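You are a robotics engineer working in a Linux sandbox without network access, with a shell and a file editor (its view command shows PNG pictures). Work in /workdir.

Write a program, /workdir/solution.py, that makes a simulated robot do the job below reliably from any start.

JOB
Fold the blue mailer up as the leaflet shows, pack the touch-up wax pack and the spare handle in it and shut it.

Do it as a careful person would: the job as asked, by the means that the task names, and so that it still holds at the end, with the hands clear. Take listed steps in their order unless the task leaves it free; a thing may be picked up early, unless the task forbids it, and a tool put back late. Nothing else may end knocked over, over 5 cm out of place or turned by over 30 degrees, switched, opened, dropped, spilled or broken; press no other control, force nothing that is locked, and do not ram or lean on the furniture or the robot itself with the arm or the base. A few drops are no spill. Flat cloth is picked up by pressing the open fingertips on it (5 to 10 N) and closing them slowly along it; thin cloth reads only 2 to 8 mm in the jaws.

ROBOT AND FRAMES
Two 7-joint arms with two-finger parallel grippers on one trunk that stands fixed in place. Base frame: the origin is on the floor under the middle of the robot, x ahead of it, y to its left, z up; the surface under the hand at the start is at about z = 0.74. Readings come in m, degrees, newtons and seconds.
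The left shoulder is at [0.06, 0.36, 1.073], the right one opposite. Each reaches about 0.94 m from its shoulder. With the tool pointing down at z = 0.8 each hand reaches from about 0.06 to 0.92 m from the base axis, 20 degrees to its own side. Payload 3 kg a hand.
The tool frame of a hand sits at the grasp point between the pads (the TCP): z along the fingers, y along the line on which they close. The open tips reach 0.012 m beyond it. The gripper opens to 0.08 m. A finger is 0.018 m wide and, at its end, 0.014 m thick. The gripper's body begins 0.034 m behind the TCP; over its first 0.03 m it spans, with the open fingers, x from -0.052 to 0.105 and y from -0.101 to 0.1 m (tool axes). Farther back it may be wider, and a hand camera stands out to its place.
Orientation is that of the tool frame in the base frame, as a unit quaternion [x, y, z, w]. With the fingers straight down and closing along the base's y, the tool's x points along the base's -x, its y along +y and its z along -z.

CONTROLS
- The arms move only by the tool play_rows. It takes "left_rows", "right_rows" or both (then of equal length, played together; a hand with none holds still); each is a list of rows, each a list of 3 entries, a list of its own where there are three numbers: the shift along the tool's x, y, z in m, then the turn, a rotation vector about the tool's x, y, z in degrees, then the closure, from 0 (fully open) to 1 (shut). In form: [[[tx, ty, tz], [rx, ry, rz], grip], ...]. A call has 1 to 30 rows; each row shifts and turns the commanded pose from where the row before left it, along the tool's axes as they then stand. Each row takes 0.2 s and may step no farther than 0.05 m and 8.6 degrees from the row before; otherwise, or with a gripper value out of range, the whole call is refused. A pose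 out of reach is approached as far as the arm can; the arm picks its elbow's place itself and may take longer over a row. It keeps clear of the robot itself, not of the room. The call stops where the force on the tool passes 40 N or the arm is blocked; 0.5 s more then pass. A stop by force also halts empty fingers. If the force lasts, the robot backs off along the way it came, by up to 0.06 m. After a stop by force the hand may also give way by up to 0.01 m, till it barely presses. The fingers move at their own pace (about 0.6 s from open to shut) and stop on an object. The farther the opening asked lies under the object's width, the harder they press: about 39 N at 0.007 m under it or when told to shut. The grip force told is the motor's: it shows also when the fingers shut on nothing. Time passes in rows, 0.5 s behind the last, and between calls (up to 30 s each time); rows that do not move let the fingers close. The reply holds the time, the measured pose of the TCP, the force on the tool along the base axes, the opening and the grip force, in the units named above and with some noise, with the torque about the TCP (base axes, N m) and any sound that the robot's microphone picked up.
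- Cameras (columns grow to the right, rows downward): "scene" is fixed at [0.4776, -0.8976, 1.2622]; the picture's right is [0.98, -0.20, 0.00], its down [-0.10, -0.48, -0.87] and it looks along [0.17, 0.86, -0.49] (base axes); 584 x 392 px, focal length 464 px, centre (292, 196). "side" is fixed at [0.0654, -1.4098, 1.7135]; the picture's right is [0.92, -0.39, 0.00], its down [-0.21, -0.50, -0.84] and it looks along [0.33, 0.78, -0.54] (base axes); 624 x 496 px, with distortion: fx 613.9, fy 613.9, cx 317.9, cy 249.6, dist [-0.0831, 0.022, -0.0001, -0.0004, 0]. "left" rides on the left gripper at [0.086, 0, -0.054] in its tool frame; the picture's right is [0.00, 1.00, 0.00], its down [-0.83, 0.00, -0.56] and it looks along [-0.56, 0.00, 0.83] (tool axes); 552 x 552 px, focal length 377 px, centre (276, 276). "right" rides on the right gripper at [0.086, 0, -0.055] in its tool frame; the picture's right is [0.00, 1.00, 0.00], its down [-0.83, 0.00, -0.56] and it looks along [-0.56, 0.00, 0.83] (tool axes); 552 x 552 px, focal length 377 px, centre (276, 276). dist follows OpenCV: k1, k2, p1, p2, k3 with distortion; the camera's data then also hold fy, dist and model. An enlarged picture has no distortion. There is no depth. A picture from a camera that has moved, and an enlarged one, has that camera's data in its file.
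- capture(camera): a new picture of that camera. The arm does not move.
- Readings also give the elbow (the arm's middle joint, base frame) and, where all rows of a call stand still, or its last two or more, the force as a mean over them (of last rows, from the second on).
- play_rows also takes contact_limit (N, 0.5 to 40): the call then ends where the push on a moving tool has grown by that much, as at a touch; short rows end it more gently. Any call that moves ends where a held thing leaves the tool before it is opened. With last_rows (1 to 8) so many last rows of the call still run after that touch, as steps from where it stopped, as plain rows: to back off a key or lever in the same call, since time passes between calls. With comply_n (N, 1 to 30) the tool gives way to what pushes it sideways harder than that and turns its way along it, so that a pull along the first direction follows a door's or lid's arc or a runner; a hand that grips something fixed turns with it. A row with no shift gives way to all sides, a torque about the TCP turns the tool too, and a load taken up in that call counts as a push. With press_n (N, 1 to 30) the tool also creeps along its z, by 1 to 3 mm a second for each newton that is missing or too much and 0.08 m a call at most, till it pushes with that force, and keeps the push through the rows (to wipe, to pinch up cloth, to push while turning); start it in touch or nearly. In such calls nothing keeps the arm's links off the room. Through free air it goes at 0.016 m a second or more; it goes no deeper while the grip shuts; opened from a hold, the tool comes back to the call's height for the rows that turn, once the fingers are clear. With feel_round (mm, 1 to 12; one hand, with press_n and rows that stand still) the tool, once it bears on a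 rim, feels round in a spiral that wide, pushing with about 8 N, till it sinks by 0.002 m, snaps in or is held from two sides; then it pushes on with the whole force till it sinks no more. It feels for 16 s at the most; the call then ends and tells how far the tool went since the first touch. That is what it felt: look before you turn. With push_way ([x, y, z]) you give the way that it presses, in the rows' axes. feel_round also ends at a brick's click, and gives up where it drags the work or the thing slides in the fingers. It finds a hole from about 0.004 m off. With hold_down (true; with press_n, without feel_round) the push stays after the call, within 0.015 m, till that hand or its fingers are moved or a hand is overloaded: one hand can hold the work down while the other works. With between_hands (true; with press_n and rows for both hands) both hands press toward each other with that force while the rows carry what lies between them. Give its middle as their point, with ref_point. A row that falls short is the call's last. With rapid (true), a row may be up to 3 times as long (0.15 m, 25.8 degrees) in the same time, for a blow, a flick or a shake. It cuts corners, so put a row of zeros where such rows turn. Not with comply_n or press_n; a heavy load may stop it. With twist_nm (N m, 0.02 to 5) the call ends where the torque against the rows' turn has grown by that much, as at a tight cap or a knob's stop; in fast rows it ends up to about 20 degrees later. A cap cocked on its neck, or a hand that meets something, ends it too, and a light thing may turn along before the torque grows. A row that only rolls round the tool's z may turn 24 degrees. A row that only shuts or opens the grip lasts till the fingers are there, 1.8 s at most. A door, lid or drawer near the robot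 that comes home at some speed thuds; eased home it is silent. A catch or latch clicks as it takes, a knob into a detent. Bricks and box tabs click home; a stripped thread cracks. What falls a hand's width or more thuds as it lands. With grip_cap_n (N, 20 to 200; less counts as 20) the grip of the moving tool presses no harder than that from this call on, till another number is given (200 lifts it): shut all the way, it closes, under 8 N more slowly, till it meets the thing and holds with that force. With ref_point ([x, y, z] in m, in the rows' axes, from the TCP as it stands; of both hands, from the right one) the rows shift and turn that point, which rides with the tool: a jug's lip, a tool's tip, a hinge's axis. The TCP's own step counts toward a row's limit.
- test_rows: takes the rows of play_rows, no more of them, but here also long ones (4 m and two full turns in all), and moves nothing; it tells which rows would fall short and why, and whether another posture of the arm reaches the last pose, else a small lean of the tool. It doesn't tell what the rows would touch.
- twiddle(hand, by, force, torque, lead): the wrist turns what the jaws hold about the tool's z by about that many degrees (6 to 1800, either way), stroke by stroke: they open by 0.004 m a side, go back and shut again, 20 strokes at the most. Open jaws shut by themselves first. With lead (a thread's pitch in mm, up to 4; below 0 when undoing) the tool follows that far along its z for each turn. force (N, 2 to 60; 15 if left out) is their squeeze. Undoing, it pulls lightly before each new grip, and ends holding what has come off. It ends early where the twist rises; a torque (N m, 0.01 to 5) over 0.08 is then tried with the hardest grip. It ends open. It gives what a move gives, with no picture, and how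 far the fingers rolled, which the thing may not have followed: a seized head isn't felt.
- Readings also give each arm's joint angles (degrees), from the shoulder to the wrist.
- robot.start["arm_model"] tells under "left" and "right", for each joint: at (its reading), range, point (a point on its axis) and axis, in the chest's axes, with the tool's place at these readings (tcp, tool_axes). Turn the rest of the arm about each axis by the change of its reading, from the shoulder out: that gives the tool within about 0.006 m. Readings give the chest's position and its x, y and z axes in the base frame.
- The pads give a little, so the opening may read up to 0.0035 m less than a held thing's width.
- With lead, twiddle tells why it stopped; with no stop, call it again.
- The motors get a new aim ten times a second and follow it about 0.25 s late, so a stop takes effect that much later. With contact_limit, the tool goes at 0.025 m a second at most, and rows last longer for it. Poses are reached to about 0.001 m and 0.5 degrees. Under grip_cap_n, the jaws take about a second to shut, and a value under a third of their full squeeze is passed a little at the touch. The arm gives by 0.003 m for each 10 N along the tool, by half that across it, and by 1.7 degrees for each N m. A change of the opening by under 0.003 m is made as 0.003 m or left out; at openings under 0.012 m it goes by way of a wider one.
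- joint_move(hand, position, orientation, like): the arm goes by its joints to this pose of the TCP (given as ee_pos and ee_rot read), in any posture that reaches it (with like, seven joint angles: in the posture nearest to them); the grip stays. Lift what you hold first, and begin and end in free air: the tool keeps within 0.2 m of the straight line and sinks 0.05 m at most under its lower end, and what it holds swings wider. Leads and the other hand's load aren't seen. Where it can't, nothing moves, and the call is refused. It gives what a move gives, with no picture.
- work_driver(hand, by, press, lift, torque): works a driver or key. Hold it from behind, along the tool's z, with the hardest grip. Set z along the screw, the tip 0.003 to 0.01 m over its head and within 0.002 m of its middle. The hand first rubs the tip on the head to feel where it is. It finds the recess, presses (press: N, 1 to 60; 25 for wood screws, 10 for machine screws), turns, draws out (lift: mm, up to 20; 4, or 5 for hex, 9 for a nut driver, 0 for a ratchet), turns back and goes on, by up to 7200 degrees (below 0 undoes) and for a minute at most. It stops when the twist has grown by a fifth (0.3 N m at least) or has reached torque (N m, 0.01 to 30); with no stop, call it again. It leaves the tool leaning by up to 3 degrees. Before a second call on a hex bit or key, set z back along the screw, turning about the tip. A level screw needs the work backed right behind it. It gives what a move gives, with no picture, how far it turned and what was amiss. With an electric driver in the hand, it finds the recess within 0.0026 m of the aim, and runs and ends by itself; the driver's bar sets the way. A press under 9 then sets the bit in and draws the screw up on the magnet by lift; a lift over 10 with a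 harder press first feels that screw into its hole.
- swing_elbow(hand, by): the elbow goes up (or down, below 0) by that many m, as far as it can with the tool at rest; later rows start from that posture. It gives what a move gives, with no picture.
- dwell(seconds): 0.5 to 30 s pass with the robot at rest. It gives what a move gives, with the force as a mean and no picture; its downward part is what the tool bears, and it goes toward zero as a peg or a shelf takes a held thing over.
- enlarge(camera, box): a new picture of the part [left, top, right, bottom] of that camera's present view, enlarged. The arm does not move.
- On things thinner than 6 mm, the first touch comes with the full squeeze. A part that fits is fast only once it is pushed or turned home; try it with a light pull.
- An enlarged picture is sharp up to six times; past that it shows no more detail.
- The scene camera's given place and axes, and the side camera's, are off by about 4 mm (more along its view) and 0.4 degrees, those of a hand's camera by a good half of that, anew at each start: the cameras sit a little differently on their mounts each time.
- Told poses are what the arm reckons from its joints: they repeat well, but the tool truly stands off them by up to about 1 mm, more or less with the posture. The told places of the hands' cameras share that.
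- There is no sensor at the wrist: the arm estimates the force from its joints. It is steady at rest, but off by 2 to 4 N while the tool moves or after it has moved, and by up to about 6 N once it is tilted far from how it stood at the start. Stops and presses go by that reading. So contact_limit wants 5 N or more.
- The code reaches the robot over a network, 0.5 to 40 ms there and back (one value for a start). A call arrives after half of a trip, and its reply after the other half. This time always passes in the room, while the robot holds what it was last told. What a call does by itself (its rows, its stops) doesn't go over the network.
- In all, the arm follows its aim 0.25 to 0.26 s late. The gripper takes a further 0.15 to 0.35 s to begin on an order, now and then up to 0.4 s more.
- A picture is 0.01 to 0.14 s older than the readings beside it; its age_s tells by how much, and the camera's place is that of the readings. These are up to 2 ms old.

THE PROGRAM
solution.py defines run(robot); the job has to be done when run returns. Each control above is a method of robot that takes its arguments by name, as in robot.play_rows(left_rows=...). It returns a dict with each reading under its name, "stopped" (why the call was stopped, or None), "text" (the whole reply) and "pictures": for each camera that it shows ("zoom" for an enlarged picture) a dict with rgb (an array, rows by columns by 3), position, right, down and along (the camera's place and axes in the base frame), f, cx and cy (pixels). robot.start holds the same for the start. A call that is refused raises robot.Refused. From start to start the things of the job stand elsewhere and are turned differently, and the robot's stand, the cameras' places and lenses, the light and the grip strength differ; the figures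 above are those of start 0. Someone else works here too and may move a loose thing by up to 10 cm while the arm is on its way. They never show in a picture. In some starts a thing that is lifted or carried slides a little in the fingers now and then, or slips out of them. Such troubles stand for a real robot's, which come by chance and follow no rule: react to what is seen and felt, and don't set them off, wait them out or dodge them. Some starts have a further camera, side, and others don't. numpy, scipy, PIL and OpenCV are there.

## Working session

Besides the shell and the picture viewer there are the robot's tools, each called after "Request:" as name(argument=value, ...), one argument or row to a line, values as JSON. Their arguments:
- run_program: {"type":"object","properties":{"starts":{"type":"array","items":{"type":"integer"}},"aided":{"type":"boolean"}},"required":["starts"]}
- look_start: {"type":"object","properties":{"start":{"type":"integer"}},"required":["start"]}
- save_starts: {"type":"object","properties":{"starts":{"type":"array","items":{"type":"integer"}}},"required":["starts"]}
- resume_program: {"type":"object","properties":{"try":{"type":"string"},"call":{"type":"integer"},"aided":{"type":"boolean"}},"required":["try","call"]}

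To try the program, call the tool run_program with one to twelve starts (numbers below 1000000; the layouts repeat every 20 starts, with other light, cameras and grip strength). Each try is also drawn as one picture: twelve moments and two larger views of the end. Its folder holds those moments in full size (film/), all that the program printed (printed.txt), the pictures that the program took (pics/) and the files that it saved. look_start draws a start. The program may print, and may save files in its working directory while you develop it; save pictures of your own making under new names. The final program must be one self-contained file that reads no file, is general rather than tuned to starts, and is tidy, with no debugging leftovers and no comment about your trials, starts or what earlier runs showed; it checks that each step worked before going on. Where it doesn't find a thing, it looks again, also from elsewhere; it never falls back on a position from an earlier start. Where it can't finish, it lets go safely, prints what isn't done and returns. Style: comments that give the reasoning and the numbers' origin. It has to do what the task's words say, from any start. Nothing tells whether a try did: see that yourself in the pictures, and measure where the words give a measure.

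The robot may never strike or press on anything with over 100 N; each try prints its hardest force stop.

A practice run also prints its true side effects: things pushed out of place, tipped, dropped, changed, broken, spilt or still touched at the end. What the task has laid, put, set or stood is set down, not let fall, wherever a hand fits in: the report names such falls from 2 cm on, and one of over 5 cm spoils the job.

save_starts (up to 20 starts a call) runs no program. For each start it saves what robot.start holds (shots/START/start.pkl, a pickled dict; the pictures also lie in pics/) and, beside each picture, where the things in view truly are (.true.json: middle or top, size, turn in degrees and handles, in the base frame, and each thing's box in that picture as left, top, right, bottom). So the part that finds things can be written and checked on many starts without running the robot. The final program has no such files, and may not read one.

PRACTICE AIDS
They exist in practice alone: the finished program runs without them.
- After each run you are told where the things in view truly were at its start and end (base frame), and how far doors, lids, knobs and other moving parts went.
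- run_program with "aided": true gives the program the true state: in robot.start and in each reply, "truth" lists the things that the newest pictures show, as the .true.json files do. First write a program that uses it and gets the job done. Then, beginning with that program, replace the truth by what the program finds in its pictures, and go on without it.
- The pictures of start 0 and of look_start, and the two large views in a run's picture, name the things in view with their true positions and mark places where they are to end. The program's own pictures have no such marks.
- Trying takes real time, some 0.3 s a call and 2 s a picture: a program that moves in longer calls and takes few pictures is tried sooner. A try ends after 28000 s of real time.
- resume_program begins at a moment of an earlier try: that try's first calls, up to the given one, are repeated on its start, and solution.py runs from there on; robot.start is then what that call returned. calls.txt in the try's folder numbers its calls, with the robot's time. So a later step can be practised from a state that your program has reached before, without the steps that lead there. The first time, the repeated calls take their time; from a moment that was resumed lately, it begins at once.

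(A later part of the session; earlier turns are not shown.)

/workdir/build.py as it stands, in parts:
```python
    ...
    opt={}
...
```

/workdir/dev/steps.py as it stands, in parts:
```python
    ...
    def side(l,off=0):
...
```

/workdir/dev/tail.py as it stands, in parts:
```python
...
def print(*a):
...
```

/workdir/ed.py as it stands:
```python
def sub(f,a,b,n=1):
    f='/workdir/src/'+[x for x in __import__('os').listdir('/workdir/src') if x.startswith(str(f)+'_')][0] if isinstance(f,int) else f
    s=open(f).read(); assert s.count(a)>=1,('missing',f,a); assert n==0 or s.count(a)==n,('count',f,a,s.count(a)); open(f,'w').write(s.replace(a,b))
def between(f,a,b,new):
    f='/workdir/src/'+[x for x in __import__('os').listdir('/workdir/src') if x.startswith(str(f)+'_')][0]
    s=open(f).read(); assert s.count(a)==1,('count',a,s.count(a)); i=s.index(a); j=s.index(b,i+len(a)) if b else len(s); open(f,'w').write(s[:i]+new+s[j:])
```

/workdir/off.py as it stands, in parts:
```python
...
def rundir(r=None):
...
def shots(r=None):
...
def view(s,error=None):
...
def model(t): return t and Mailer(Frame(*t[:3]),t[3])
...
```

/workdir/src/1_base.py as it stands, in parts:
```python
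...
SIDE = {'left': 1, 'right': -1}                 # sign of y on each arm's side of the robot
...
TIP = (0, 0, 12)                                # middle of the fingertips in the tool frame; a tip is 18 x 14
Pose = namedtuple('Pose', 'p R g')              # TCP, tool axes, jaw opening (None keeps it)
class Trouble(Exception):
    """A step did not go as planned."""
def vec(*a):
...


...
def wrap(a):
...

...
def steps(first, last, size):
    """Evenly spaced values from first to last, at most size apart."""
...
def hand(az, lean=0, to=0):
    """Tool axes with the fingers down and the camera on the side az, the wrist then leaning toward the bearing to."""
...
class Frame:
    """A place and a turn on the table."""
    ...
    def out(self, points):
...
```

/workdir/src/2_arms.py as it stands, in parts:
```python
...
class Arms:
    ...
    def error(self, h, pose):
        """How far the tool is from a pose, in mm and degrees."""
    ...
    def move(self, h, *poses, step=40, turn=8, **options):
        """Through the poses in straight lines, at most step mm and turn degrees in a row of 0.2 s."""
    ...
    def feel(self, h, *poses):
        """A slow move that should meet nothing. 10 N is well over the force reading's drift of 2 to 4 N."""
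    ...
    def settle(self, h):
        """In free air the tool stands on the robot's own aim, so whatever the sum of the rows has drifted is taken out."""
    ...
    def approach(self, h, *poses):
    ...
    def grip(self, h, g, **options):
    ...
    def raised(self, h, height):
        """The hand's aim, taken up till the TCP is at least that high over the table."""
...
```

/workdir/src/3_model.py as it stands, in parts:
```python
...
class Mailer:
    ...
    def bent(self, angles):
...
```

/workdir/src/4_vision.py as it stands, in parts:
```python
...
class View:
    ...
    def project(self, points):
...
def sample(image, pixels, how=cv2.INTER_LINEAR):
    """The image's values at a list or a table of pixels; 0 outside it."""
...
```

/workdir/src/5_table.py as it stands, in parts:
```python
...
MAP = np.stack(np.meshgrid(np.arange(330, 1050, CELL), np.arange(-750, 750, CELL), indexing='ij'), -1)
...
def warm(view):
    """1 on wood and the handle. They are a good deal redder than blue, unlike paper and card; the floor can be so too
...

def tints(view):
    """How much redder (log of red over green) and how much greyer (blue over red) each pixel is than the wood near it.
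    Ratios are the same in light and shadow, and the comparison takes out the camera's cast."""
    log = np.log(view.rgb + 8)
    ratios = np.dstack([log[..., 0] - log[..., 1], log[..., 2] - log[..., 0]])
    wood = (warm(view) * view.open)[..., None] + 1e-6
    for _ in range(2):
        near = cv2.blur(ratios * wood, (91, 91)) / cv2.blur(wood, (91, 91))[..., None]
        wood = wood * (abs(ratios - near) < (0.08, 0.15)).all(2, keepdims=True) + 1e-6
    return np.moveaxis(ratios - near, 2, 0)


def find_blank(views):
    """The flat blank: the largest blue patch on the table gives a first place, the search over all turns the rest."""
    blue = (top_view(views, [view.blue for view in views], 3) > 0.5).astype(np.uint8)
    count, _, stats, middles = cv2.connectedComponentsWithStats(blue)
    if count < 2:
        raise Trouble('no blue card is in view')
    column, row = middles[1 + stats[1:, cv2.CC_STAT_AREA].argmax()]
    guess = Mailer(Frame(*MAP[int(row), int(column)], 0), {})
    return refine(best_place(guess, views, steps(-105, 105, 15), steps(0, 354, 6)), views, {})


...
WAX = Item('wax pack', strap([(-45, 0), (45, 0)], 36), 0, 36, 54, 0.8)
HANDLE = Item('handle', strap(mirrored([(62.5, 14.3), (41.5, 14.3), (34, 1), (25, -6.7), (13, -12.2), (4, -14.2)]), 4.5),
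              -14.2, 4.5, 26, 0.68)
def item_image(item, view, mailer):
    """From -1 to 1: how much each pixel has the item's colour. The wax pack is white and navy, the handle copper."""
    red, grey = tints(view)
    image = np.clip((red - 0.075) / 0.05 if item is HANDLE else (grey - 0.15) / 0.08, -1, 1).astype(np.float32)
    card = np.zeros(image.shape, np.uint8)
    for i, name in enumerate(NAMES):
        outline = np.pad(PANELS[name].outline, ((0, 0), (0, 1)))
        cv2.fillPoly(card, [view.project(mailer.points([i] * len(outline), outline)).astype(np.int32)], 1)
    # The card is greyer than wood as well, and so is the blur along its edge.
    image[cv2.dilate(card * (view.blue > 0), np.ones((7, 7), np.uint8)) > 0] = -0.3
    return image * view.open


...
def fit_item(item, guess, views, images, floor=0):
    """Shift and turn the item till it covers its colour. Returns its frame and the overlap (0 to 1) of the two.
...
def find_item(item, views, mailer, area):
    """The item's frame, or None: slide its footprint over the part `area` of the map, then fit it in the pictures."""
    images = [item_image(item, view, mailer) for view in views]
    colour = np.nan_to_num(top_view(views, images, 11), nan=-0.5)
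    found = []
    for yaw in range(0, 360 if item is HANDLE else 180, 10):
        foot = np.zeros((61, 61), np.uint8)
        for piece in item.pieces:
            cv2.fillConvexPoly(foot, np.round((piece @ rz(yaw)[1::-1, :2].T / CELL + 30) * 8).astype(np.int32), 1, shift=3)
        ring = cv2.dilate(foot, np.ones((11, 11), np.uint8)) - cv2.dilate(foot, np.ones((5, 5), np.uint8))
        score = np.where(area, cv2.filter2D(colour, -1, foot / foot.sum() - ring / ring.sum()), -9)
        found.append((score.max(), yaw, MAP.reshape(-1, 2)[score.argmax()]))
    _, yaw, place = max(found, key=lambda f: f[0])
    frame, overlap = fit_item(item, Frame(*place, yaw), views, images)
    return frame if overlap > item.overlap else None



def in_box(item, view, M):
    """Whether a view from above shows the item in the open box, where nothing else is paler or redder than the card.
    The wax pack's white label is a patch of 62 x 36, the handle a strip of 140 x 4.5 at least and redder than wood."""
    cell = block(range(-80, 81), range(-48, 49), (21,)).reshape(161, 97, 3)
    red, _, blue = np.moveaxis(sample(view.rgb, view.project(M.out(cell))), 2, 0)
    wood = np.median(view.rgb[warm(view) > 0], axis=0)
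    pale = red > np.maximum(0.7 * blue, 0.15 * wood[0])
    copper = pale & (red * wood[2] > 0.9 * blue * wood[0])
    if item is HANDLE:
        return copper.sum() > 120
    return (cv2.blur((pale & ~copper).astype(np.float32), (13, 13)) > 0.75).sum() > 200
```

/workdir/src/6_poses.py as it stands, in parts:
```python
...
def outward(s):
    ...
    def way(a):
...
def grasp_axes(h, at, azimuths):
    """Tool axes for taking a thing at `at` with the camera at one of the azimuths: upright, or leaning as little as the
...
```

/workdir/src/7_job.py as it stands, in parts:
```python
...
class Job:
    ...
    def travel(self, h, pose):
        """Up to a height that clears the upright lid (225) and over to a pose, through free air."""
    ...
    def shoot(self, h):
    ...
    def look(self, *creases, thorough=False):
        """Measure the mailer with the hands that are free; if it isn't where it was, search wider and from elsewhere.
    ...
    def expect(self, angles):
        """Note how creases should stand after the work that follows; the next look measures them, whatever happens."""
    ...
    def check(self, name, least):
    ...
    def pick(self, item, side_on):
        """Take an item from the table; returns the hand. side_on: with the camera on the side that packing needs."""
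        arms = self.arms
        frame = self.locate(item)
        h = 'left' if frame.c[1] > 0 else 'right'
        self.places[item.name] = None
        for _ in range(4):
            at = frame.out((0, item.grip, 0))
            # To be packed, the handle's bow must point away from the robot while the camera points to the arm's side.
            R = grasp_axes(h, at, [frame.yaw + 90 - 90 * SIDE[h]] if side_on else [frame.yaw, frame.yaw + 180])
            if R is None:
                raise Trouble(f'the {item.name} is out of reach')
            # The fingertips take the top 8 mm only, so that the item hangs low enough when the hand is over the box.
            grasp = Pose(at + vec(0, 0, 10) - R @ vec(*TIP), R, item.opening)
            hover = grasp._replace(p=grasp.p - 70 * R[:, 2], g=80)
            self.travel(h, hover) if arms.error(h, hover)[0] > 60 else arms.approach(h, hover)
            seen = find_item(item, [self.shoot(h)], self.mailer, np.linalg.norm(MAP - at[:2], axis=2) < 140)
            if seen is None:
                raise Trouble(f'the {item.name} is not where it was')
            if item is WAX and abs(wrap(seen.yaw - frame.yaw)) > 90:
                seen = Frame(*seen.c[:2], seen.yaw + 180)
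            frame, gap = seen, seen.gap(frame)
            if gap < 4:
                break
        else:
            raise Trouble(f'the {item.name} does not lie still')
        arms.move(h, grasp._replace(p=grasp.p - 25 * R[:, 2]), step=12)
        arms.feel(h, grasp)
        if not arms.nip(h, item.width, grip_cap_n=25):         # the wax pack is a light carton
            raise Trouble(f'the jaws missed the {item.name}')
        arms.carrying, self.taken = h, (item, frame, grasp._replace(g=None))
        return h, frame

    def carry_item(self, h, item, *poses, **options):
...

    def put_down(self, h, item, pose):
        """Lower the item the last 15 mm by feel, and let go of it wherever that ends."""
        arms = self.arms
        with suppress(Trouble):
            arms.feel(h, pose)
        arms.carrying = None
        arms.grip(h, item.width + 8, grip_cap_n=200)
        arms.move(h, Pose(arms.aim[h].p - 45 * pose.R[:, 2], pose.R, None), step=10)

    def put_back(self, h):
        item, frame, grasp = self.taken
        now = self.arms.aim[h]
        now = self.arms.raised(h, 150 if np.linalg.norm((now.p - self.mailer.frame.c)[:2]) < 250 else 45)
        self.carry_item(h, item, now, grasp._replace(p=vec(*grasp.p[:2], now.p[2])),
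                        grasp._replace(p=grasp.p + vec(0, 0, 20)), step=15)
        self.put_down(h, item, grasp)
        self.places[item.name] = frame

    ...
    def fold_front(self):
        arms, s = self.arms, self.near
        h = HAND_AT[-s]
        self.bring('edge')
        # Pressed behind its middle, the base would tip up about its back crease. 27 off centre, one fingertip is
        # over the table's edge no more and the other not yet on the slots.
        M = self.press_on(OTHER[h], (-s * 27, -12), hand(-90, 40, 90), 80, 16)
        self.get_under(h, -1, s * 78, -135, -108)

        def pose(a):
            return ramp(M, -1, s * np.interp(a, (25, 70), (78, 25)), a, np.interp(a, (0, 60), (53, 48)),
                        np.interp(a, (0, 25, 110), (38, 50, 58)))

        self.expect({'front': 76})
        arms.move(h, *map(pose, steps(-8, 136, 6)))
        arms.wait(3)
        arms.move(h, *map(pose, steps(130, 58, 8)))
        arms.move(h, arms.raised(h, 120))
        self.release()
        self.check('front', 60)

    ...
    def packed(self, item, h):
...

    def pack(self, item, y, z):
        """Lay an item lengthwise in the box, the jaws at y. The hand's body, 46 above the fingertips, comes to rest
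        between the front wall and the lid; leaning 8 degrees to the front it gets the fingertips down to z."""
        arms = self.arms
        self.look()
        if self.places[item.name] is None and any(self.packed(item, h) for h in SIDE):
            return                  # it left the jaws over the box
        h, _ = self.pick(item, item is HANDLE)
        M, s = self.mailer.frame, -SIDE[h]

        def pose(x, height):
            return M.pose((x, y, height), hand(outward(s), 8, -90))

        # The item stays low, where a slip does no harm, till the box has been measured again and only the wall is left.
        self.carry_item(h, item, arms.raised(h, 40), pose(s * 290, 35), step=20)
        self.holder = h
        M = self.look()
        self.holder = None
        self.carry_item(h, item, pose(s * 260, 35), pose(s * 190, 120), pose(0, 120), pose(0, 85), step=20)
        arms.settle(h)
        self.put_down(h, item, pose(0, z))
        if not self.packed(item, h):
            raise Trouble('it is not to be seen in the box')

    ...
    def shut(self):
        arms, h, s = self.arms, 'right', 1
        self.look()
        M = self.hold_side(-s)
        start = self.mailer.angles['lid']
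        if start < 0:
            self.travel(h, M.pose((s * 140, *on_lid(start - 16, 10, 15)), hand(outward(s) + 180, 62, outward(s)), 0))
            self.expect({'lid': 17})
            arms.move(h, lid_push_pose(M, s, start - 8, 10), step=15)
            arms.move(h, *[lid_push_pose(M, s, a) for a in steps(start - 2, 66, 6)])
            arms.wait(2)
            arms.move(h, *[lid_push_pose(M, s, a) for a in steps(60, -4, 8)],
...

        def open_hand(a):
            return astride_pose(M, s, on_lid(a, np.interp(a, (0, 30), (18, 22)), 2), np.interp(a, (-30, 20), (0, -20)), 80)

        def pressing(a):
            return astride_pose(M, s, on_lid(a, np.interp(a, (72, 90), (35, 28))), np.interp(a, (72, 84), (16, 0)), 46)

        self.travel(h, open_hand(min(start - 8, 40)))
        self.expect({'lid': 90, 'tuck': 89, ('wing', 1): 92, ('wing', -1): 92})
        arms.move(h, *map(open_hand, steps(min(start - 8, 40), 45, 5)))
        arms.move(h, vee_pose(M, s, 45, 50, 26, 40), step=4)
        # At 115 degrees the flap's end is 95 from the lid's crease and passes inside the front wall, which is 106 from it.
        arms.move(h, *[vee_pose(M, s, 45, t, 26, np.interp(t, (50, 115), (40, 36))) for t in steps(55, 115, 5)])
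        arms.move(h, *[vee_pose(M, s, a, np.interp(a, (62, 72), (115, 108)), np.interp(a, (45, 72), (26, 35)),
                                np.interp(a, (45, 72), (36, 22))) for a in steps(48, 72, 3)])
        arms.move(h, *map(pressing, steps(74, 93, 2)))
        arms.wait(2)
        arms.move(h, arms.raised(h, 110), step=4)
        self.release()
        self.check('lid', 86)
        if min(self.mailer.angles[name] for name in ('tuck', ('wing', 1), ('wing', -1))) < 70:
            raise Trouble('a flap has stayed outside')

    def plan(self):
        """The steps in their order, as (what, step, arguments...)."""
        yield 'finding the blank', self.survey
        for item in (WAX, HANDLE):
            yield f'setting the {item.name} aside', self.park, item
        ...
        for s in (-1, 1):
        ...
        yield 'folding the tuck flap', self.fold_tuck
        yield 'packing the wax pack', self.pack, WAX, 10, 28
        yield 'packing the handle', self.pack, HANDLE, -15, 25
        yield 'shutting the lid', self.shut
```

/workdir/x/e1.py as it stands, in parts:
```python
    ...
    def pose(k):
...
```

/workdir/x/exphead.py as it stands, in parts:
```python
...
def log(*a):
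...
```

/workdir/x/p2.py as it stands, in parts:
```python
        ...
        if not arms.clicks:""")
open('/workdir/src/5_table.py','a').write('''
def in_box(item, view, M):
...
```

```bash
cd /workdir && ./r x/c3.py && cat > x/c4.py <<'E'
from off import *
import re
for r in ('59_35','59_23','59_20','59_31','59_34'):
    S=shots(r); ks=[int(m.group(1)) for m in re.finditer(r'  v(\d+) handle \(',open(rundir(r)+'/log.txt').read())]
    for k in ks[-2:]:
        s=S[k]; v=view(s); T=s['truth']['spare handle']; F=Frame(*(1000*vec(*T['centre'][:2])),T['yaw'])
        pts=np.array([p.mean(0) for p in HANDLE.pieces]); px=v.project(F.out(np.pad(pts,((0,0),(0,1)),constant_values=18)))
        wood=np.median(v.rgb[warm(v)>0],axis=0)
        print(r,k,wood, sample(v.rgb,px)[::2].round().tolist())
E
./r x/c4.py
```

```text
59_35 78 [162.1 128.3  87.6] [[143.0, 91.0, 60.0], [254.0, 214.0, 164.0], [254.0, 253.0, 223.0], [254.0, 251.0, 217.0], [253.0, 238.0, 197.0], [251.0, 206.0, 155.0]]
59_35 79 [161.  127.4  86.9] [[162.0, 106.0, 72.0], [255.0, 216.0, 170.0], [254.0, 253.0, 225.0], [255.0, 249.0, 216.0], [254.0, 230.0, 187.0], [254.0, 206.0, 155.0]]
59_23 91 [155.9 119.7  82.2] [[128.0, 78.0, 52.0], [237.0, 176.0, 130.0], [252.0, 242.0, 224.0], [212.0, 180.0, 154.0], [196.0, 138.0, 96.0], [173.0, 112.0, 77.0]]
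59_23 92 [153.2 116.8  80.2] [[144.0, 90.0, 60.0], [225.0, 162.0, 119.0], [253.0, 218.0, 184.0], [218.0, 177.0, 140.0], [177.0, 116.0, 79.0], [169.0, 110.0, 75.0]]
59_20 82 [149.3 118.8  80.9] [[142.0, 93.0, 63.0], [130.0, 86.0, 60.0], [149.0, 100.0, 67.0], [148.0, 99.0, 66.0], [157.0, 106.0, 73.0], [155.0, 104.0, 71.0]]
59_20 83 [144.6 115.   78.2] [[138.0, 89.0, 60.0], [128.0, 84.0, 56.0], [142.0, 93.0, 61.0], [145.0, 97.0, 65.0], [151.0, 101.0, 70.0], [145.0, 98.0, 66.0]]
59_31 79 [170.3 136.   95.7] [[155.0, 105.0, 76.0], [142.0, 94.0, 66.0], [164.0, 112.0, 79.0], [178.0, 122.0, 85.0], [169.0, 114.0, 78.0], [173.0, 117.0, 81.0]]
59_31 80 [175.  139.9  98.6] [[160.0, 109.0, 78.0], [145.0, 97.0, 68.0], [170.0, 116.0, 83.0], [187.0, 128.0, 90.0], [174.0, 118.0, 82.0], [180.0, 122.0, 84.0]]
59_34 82 [164.2 128.   83.1] [[151.0, 98.0, 63.0], [146.0, 95.0, 62.0], [167.0, 109.0, 71.0], [178.0, 117.0, 76.0], [180.0, 119.0, 77.0], [177.0, 116.0, 75.0]]
59_34 83 [158.4 123.5  80.1] [[146.0, 96.0, 63.0], [140.0, 91.0, 59.0], [159.0, 104.0, 67.0], [167.0, 109.0, 71.0], [170.0, 111.0, 71.0], [171.0, 112.0, 72.0]]
```

View /workdir/view/a.png

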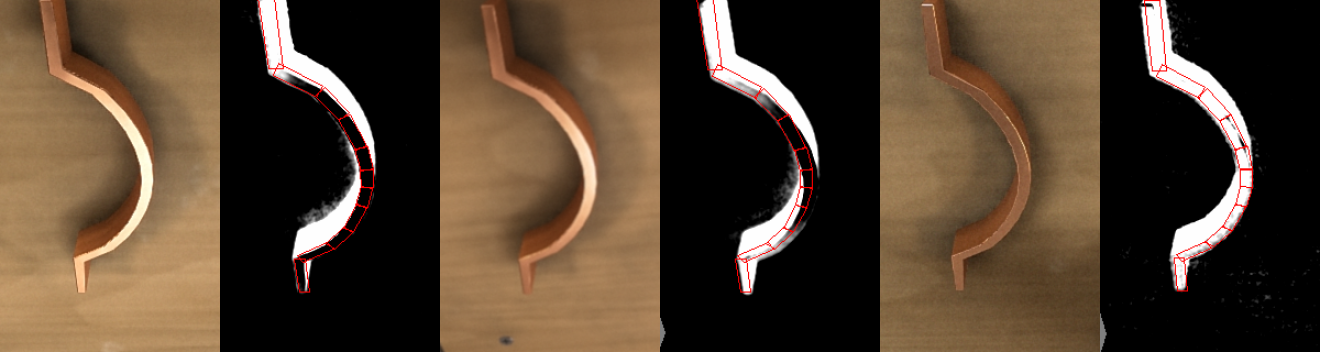

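```bash
cd /workdir && cp -r src src_060 && cat > x/ed1.py <<'E'
from ed import *
between(5,'def tints(view):','def find_blank','''def tints(view):
    """How much redder (log of red over green), greyer (blue over red) and brighter each pixel is than the wood near it.
    The first two are the same in light and shadow, and the comparison takes out the camera's cast."""
    log = np.log(view.rgb + 8)
    ratios = np.dstack([log[..., 0] - log[..., 1], log[..., 2] - log[..., 0], log[..., 1]])
    wood = (warm(view) * view.open)[..., None] + 1e-6
    for _ in range(2):
        near = cv2.blur(ratios * wood, (91, 91)) / cv2.blur(wood, (91, 91))[..., None]
        wood = wood * (abs(ratios - near) < (0.08, 0.15, 1)).all(2, keepdims=True) + 1e-6
    return np.moveaxis(ratios - near, 2, 0)


''')
sub(5,'''    red, grey = tints(view)
    image = np.clip((red - 0.075) / 0.05 if item is HANDLE else (grey - 0.15) / 0.08, -1, 1).astype(np.float32)
''','''    red, grey, bright = tints(view)
    image = np.clip((red - 0.075) / 0.05 if item is HANDLE else (grey - 0.15) / 0.08, -1, 1).astype(np.float32)
    if item is HANDLE:              # where its top mirrors the light, that is nearly white, with copper close by
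        beside = cv2.dilate((cv2.blur(image, (3, 3)) > 0.5).astype(np.uint8), np.ones((21, 21), np.uint8)) > 0
        image[beside] = np.maximum(image, np.clip((bright - 0.25) / 0.08, -1, 1))[beside]
''')
sub(5,'''else None



def in_box''','''else None


def in_box''')
sub(5,'''> 0.75).sum() > 200

# ---''','''> 0.75).sum() > 200


# ---''',1) if open('/workdir/src/5_table.py').read().count('> 0.75).sum() > 200\n\n# ---') else None
E
./r x/ed1.py; tail -c 200 src/5_table.py | cat -A | tail -4; head -c 100 src/6_poses.py | cat -A | head -3; ./r x/c3.py
cat > x/c5.py <<'E'
from off import *
import re
for r in ('59_35','59_23','59_20','59_31','59_34','59_22','58'):
    S=shots(r); L=open(rundir(r)+'/log.txt').read()
    for m in re.finditer(r'  v(\d+) handle (\(.*?\)) (\S+)',L):
        k=int(m.group(1)); s=S[k]; v=view(s); T=s['truth']['spare handle']; F=Frame(*(1000*vec(*T['centre'][:2])),T['yaw'])
        f,o=fit_item(HANDLE,Frame(*(F.c[:2]+(2,-2)),F.yaw+2),[v],[item_image(HANDLE,v,model(s['prior']))])
        print(r,k,m.group(2),m.group(3),f,'%.2f'%o,F,(f.c-F.c)@F.R)
E
./r x/c5.py
```

```text
    if item is HANDLE:$
        return copper.sum() > 120$
    return (cv2.blur((pale & ~copper).astype(np.float32), (13, 13)) > 0.75).sum() > 200$
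$
# --------------------------------------------------------------------------------------------------59_35 7 (771.3 380.7 7.2) 0.93 (771.2 380.8 7.1) 0.94 (771.0 381.0 7.0) [ 0.2 -0.3  0. ]
59_35 78 (775.4 410.5 -1.2) 0.72 (771.4 410.5 -1.2) 0.91 (771.0 410.0 -1.0) [0.4 0.5 0. ]
59_35 79 (775.3 410.5 -1.3) 0.73 (771.4 410.5 -1.2) 0.91 (771.0 410.0 -1.0) [0.4 0.5 0. ]
59_23 12 (647.9 174.4 1.9) 0.89 (647.5 174.3 1.6) 0.91 (646.0 172.0 1.0) [1.5 2.3 0. ]
59_23 91 (651.1 408.8 -6.9) 0.73 (647.7 409.1 -6.8) 0.91 (648.0 410.0 -7.0) [-0.2 -0.9  0. ]
59_23 92 (647.6 409.5 -6.9) 0.76 (647.3 409.2 -6.7) 0.93 (648.0 410.0 -7.0) [-0.6 -0.9  0. ]
59_20 7 (596.8 209.6 175.5) 0.93 (596.8 209.6 175.6) 0.94 (597.0 211.0 175.0) [0.1 1.4 0. ]
59_20 82 (619.6 410.9 178.1) 0.93 (619.6 411.0 178.2) 0.94 (620.0 412.0 178.0) [0.4 1.1 0. ]
59_20 83 (620.0 411.0 178.0) 0.93 (620.0 411.0 178.2) 0.94 (620.0 412.0 178.0) [-0.  1.  0.]
59_31 7 (659.1 278.4 115.8) 0.84 (657.9 278.5 117.7) 0.87 (656.0 278.0 118.0) [-0.4 -1.9  0. ]
59_31 8 (658.8 278.1 115.6) 0.84 (657.6 278.5 117.9) 0.89 (656.0 278.0 118.0) [-0.3 -1.7  0. ]
59_31 79 (671.9 412.2 -177.9) 0.94 (672.1 412.3 -177.8) 0.94 (671.0 412.0 -178.0) [-1.1 -0.2  0. ]
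59_31 80 (671.4 412.6 -177.9) 0.94 (671.7 412.7 -177.7) 0.95 (671.0 412.0 -178.0) [-0.8 -0.7  0. ]
59_34 7 (909.1 211.5 156.6) 0.93 (909.1 211.5 156.7) 0.94 (910.0 211.0 156.0) [ 1.  -0.1  0. ]
59_34 82 (784.7 411.9 172.9) 0.91 (784.8 411.9 172.9) 0.92 (785.0 412.0 173.0) [0.2 0.1 0. ]
59_34 83 (784.3 411.9 172.8) 0.91 (784.6 412.0 173.0) 0.93 (785.0 412.0 173.0) [0.4 0.  0. ]
59_22 12 (814.5 301.1 -153.3) 0.84 (814.5 301.1 -153.3) 0.92 (814.0 302.0 -153.0) [-0.1  1.1  0. ]
59_22 88 (784.5 410.5 176.4) 0.92 (784.5 410.5 176.4) 0.93 (785.0 411.0 177.0) [0.4 0.5 0. ]
59_22 89 (784.5 410.4 176.4) 0.91 (784.5 410.4 176.4) 0.92 (785.0 411.0 177.0) [0.5 0.6 0. ]
58 30 (792.9 408.1 -6.7) 0.71 (788.5 408.0 -6.1) 0.86 (789.0 407.0 -6.0) [-0.6  1.   0. ]
58 31 (793.3 406.8 -5.8) 0.73 (788.9 407.5 -6.1) 0.87 (789.0 407.0 -6.0) [-0.2  0.5  0. ]
58 38 (630.2 295.1 67.9) 0.69 (628.1 294.4 69.7) 0.80 (628.0 293.0 70.0) [1.3 0.4 0. ]
58 39 (630.5 294.7 68.5) 0.70 (628.0 294.0 69.7) 0.79 (628.0 293.0 70.0) [1.  0.4 0. ]
```

View /workdir/view/a.png

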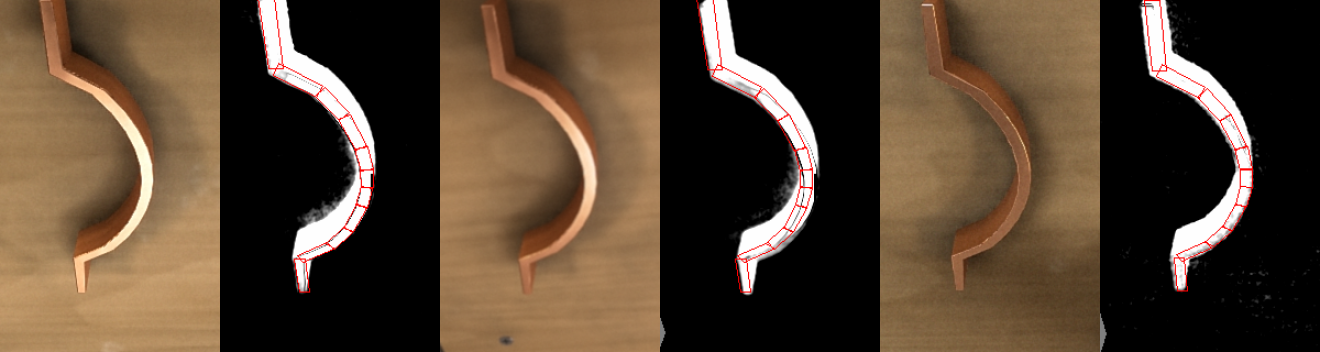

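```bash
cd /workdir; cat x/c2.py; cat t.py
```

```text
from off import *
ims=[]
for r in ('59_20','59_23','59_31','59_34','59_35'):
    S=shots(r)
    ks=[k for k,s in enumerate(S) if s['prior'] and s['prior'][3].get('lid',0)<-40 and 'fit' not in s and s['h']=='left' and abs(s['reading']['left_ee_pos'][1])<0.08]
    s=S[ks[-1]]; v=view(s); M=model(s['prior']).frame
    cell=block(np.arange(-100,100,.5),np.arange(-65,65,.5),(21,)).reshape(400,260,3)
    im=sample(cv2.imread(s['file']),v.project(M.out(cell))); im=np.clip(im*1.5,0,255).astype(np.uint8)
    for y in (-52.5,52.5): cv2.line(im,(int((y+65)*2),0),(int((y+65)*2),399),(0,255,0),1)
    cv2.putText(im,r,(4,18),0,0.6,(0,255,255),2); ims.append(im)
    T=s['truth']; F=true_frame(T)
    for n in ('spare handle','touch-up wax pack'): print(r,n,((vec(*T[n]['centre'])*1000-F.c)@F.R),round(wrap(T[n]['yaw']-F.yaw),1))
tile(ims,5)
#!/usr/bin/env python3
"""t.py RUN first last [hand] : trace of calls"""
from off import *
r=sys.argv[1]
for n,name,t,d in pickle.load(open(rundir(r)+'/trace.pkl','rb')):
    if int(sys.argv[2])<=n<=int(sys.argv[3]) and name!='capture':
        print(n,name[:5],'%.0f'%t,*['%s %s F%s w%.1f%s'%(h[0],np.round(np.array(d[h+'_ee_pos'])*1000).astype(int),np.round(d[h+'_wrist_force']).astype(int),d[h+'_width']*1000,' q%s'%np.round(d[h+'_joint angles']).astype(int) if 'q' in sys.argv else '') for h in SIDE if h in sys.argv or not set(SIDE)&set(sys.argv)],*['%s=%s'%(k,d['A'].get(k)) for a in sys.argv if a[:2]=='A=' for k in a[2:].split(',')][:0],*[d['A'].get(k) for a in sys.argv if a[:2]=='A=' for k in a[2:].split(',')])
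```

```bash
cd /workdir && cat > x/ed2.py <<'E'
from ed import *
between(7,'''        self.places[item.name] = None
        for _ in range(4):
            at = frame.out((0, item.grip, 0))''','''        arms.move(h, grasp._replace(p=grasp.p - 25''','''        self.places[item.name] = None
        gap = np.inf
        for _ in range(5):
            at = frame.out((0, item.grip, 0))
            # To be packed, the handle's bow must point away from the robot while the camera points to the arm's side.
            R = grasp_axes(h, at, [frame.yaw + 90 - 90 * SIDE[h]] if side_on else [frame.yaw, frame.yaw + 180])
            if R is None:
                raise Trouble(f'the {item.name} is out of reach')
            # The fingertips take the top 8 mm only, so that the item hangs low enough when the hand is over the box.
            grasp = Pose(at + vec(0, 0, 10) - R @ vec(*TIP), R, item.opening)
            hover = grasp._replace(p=grasp.p - 70 * R[:, 2], g=80)
            self.travel(h, hover) if arms.error(h, hover)[0] > 60 else arms.approach(h, hover)
            if gap < 4:             # two looks in a row agree
                break
            seen = find_item(item, [self.shoot(h)], self.mailer, np.linalg.norm(MAP - at[:2], axis=2) < 140)
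            if seen is None:
                raise Trouble(f'the {item.name} is not where it was')
            if item is WAX and abs(wrap(seen.yaw - frame.yaw)) > 90:
                seen = Frame(*seen.c[:2], seen.yaw + 180)
            frame, gap = seen, seen.gap(frame)
        else:
            raise Trouble(f'the {item.name} does not lie still')
''')
between(7,'''    def put_down(self, h, item, pose):''','''    def put_back''','''    def put_down(self, h, item, *poses):
        """Take the item the last of its way by feel, and let go of it wherever that ends."""
        arms = self.arms
        with suppress(Trouble):
            arms.feel(h, *poses)
        arms.carrying = None
        arms.grip(h, item.width + 8, grip_cap_n=200)
        p, R, _ = arms.aim[h]
        arms.move(h, Pose(p - 45 * R[:, 2], R, None), step=10)

''')
between(7,'''    def pack(self, item, y, z):''','''        h, _ = self.pick(item, item is HANDLE)''','''    def pack(self, item, *way):
        """Lay an item lengthwise in the box; way gives the fingertips' (y, z) in there. The hand's body, 46 above them,
        comes to rest between the front wall and the lid, and gets lowest when it leans 8 degrees to the front."""
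        arms = self.arms
        self.look()
        if self.places[item.name] is None and self.packed(item, 'left'):
            return                  # it left the jaws over the box
''')
between(7,'''        def pose(x, height):
            return M.pose((x, y, height)''','''        if not self.packed(item, h):''','''        def pose(x, z, y=way[0][0]):
            return M.pose((x, y, z), hand(outward(s), 8, -90))

        # The item stays low, where a slip does no harm, till the box has been measured again and only the wall is left.
        self.carry_item(h, item, arms.raised(h, 40), pose(s * 290, 35), step=20)
        self.holder = h
        M = self.look()
        self.holder = None
        self.carry_item(h, item, pose(s * 260, 35), pose(s * 190, 120), pose(0, 120), pose(0, 85), step=20)
        arms.settle(h)
        self.put_down(h, item, *[pose(0, z, y) for y, z in way])
''')
sub(7,'''        yield 'packing the wax pack', self.pack, WAX, 10, 28
        yield 'packing the handle', self.pack, HANDLE, -15, 25
''','''        # The fingers' flare lets the wax pack down no farther back than 10, and the handle no farther forward than -15.
        # The handle then pushes the wax pack back, which leaves 20 mm free along the front wall for the tuck flap.
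        yield 'packing the wax pack', self.pack, WAX, (10, 28)
        yield 'packing the handle', self.pack, HANDLE, (-15, 25), (-8, 25), (2, 26.5)
''')
sub(7,'''        self.expect({'lid': 90, 'tuck': 89, ('wing', 1): 92, ('wing', -1): 92})
''','''        self.mailer = self.mailer.bent({'tuck': 89, ('wing', 1): 92, ('wing', -1): 92})
        self.expect({'lid': 90})
''')
sub(7,'''        self.check('lid', 86)
        if min(self.mailer.angles[name] for name in ('tuck', ('wing', 1), ('wing', -1))) < 70:
            raise Trouble('a flap has stayed outside')
''','''        self.check('lid', 86)       # only the tuck flap, inside the front wall, holds it this low against its crease
''')
sub(7,'''        arms.move(h, *map(pose, steps(-8, 136, 6)))
''','''        arms.move(h, *map(pose, [*steps(-8, 70, 3), *steps(76, 136, 6)]))
''')
E
./r x/ed2.py && ./build.py
```

```text
(no output)
```

```bash
cd /workdir && python3 - <<'E'
from ed import *
sub(7,'''        arms, h, s = self.arms, 'right', 1
        self.look()
''','''        arms, h, s = self.arms, 'right', 1
        self.look('tuck')
''')
E
./build.py
```

```text
(no output)
```

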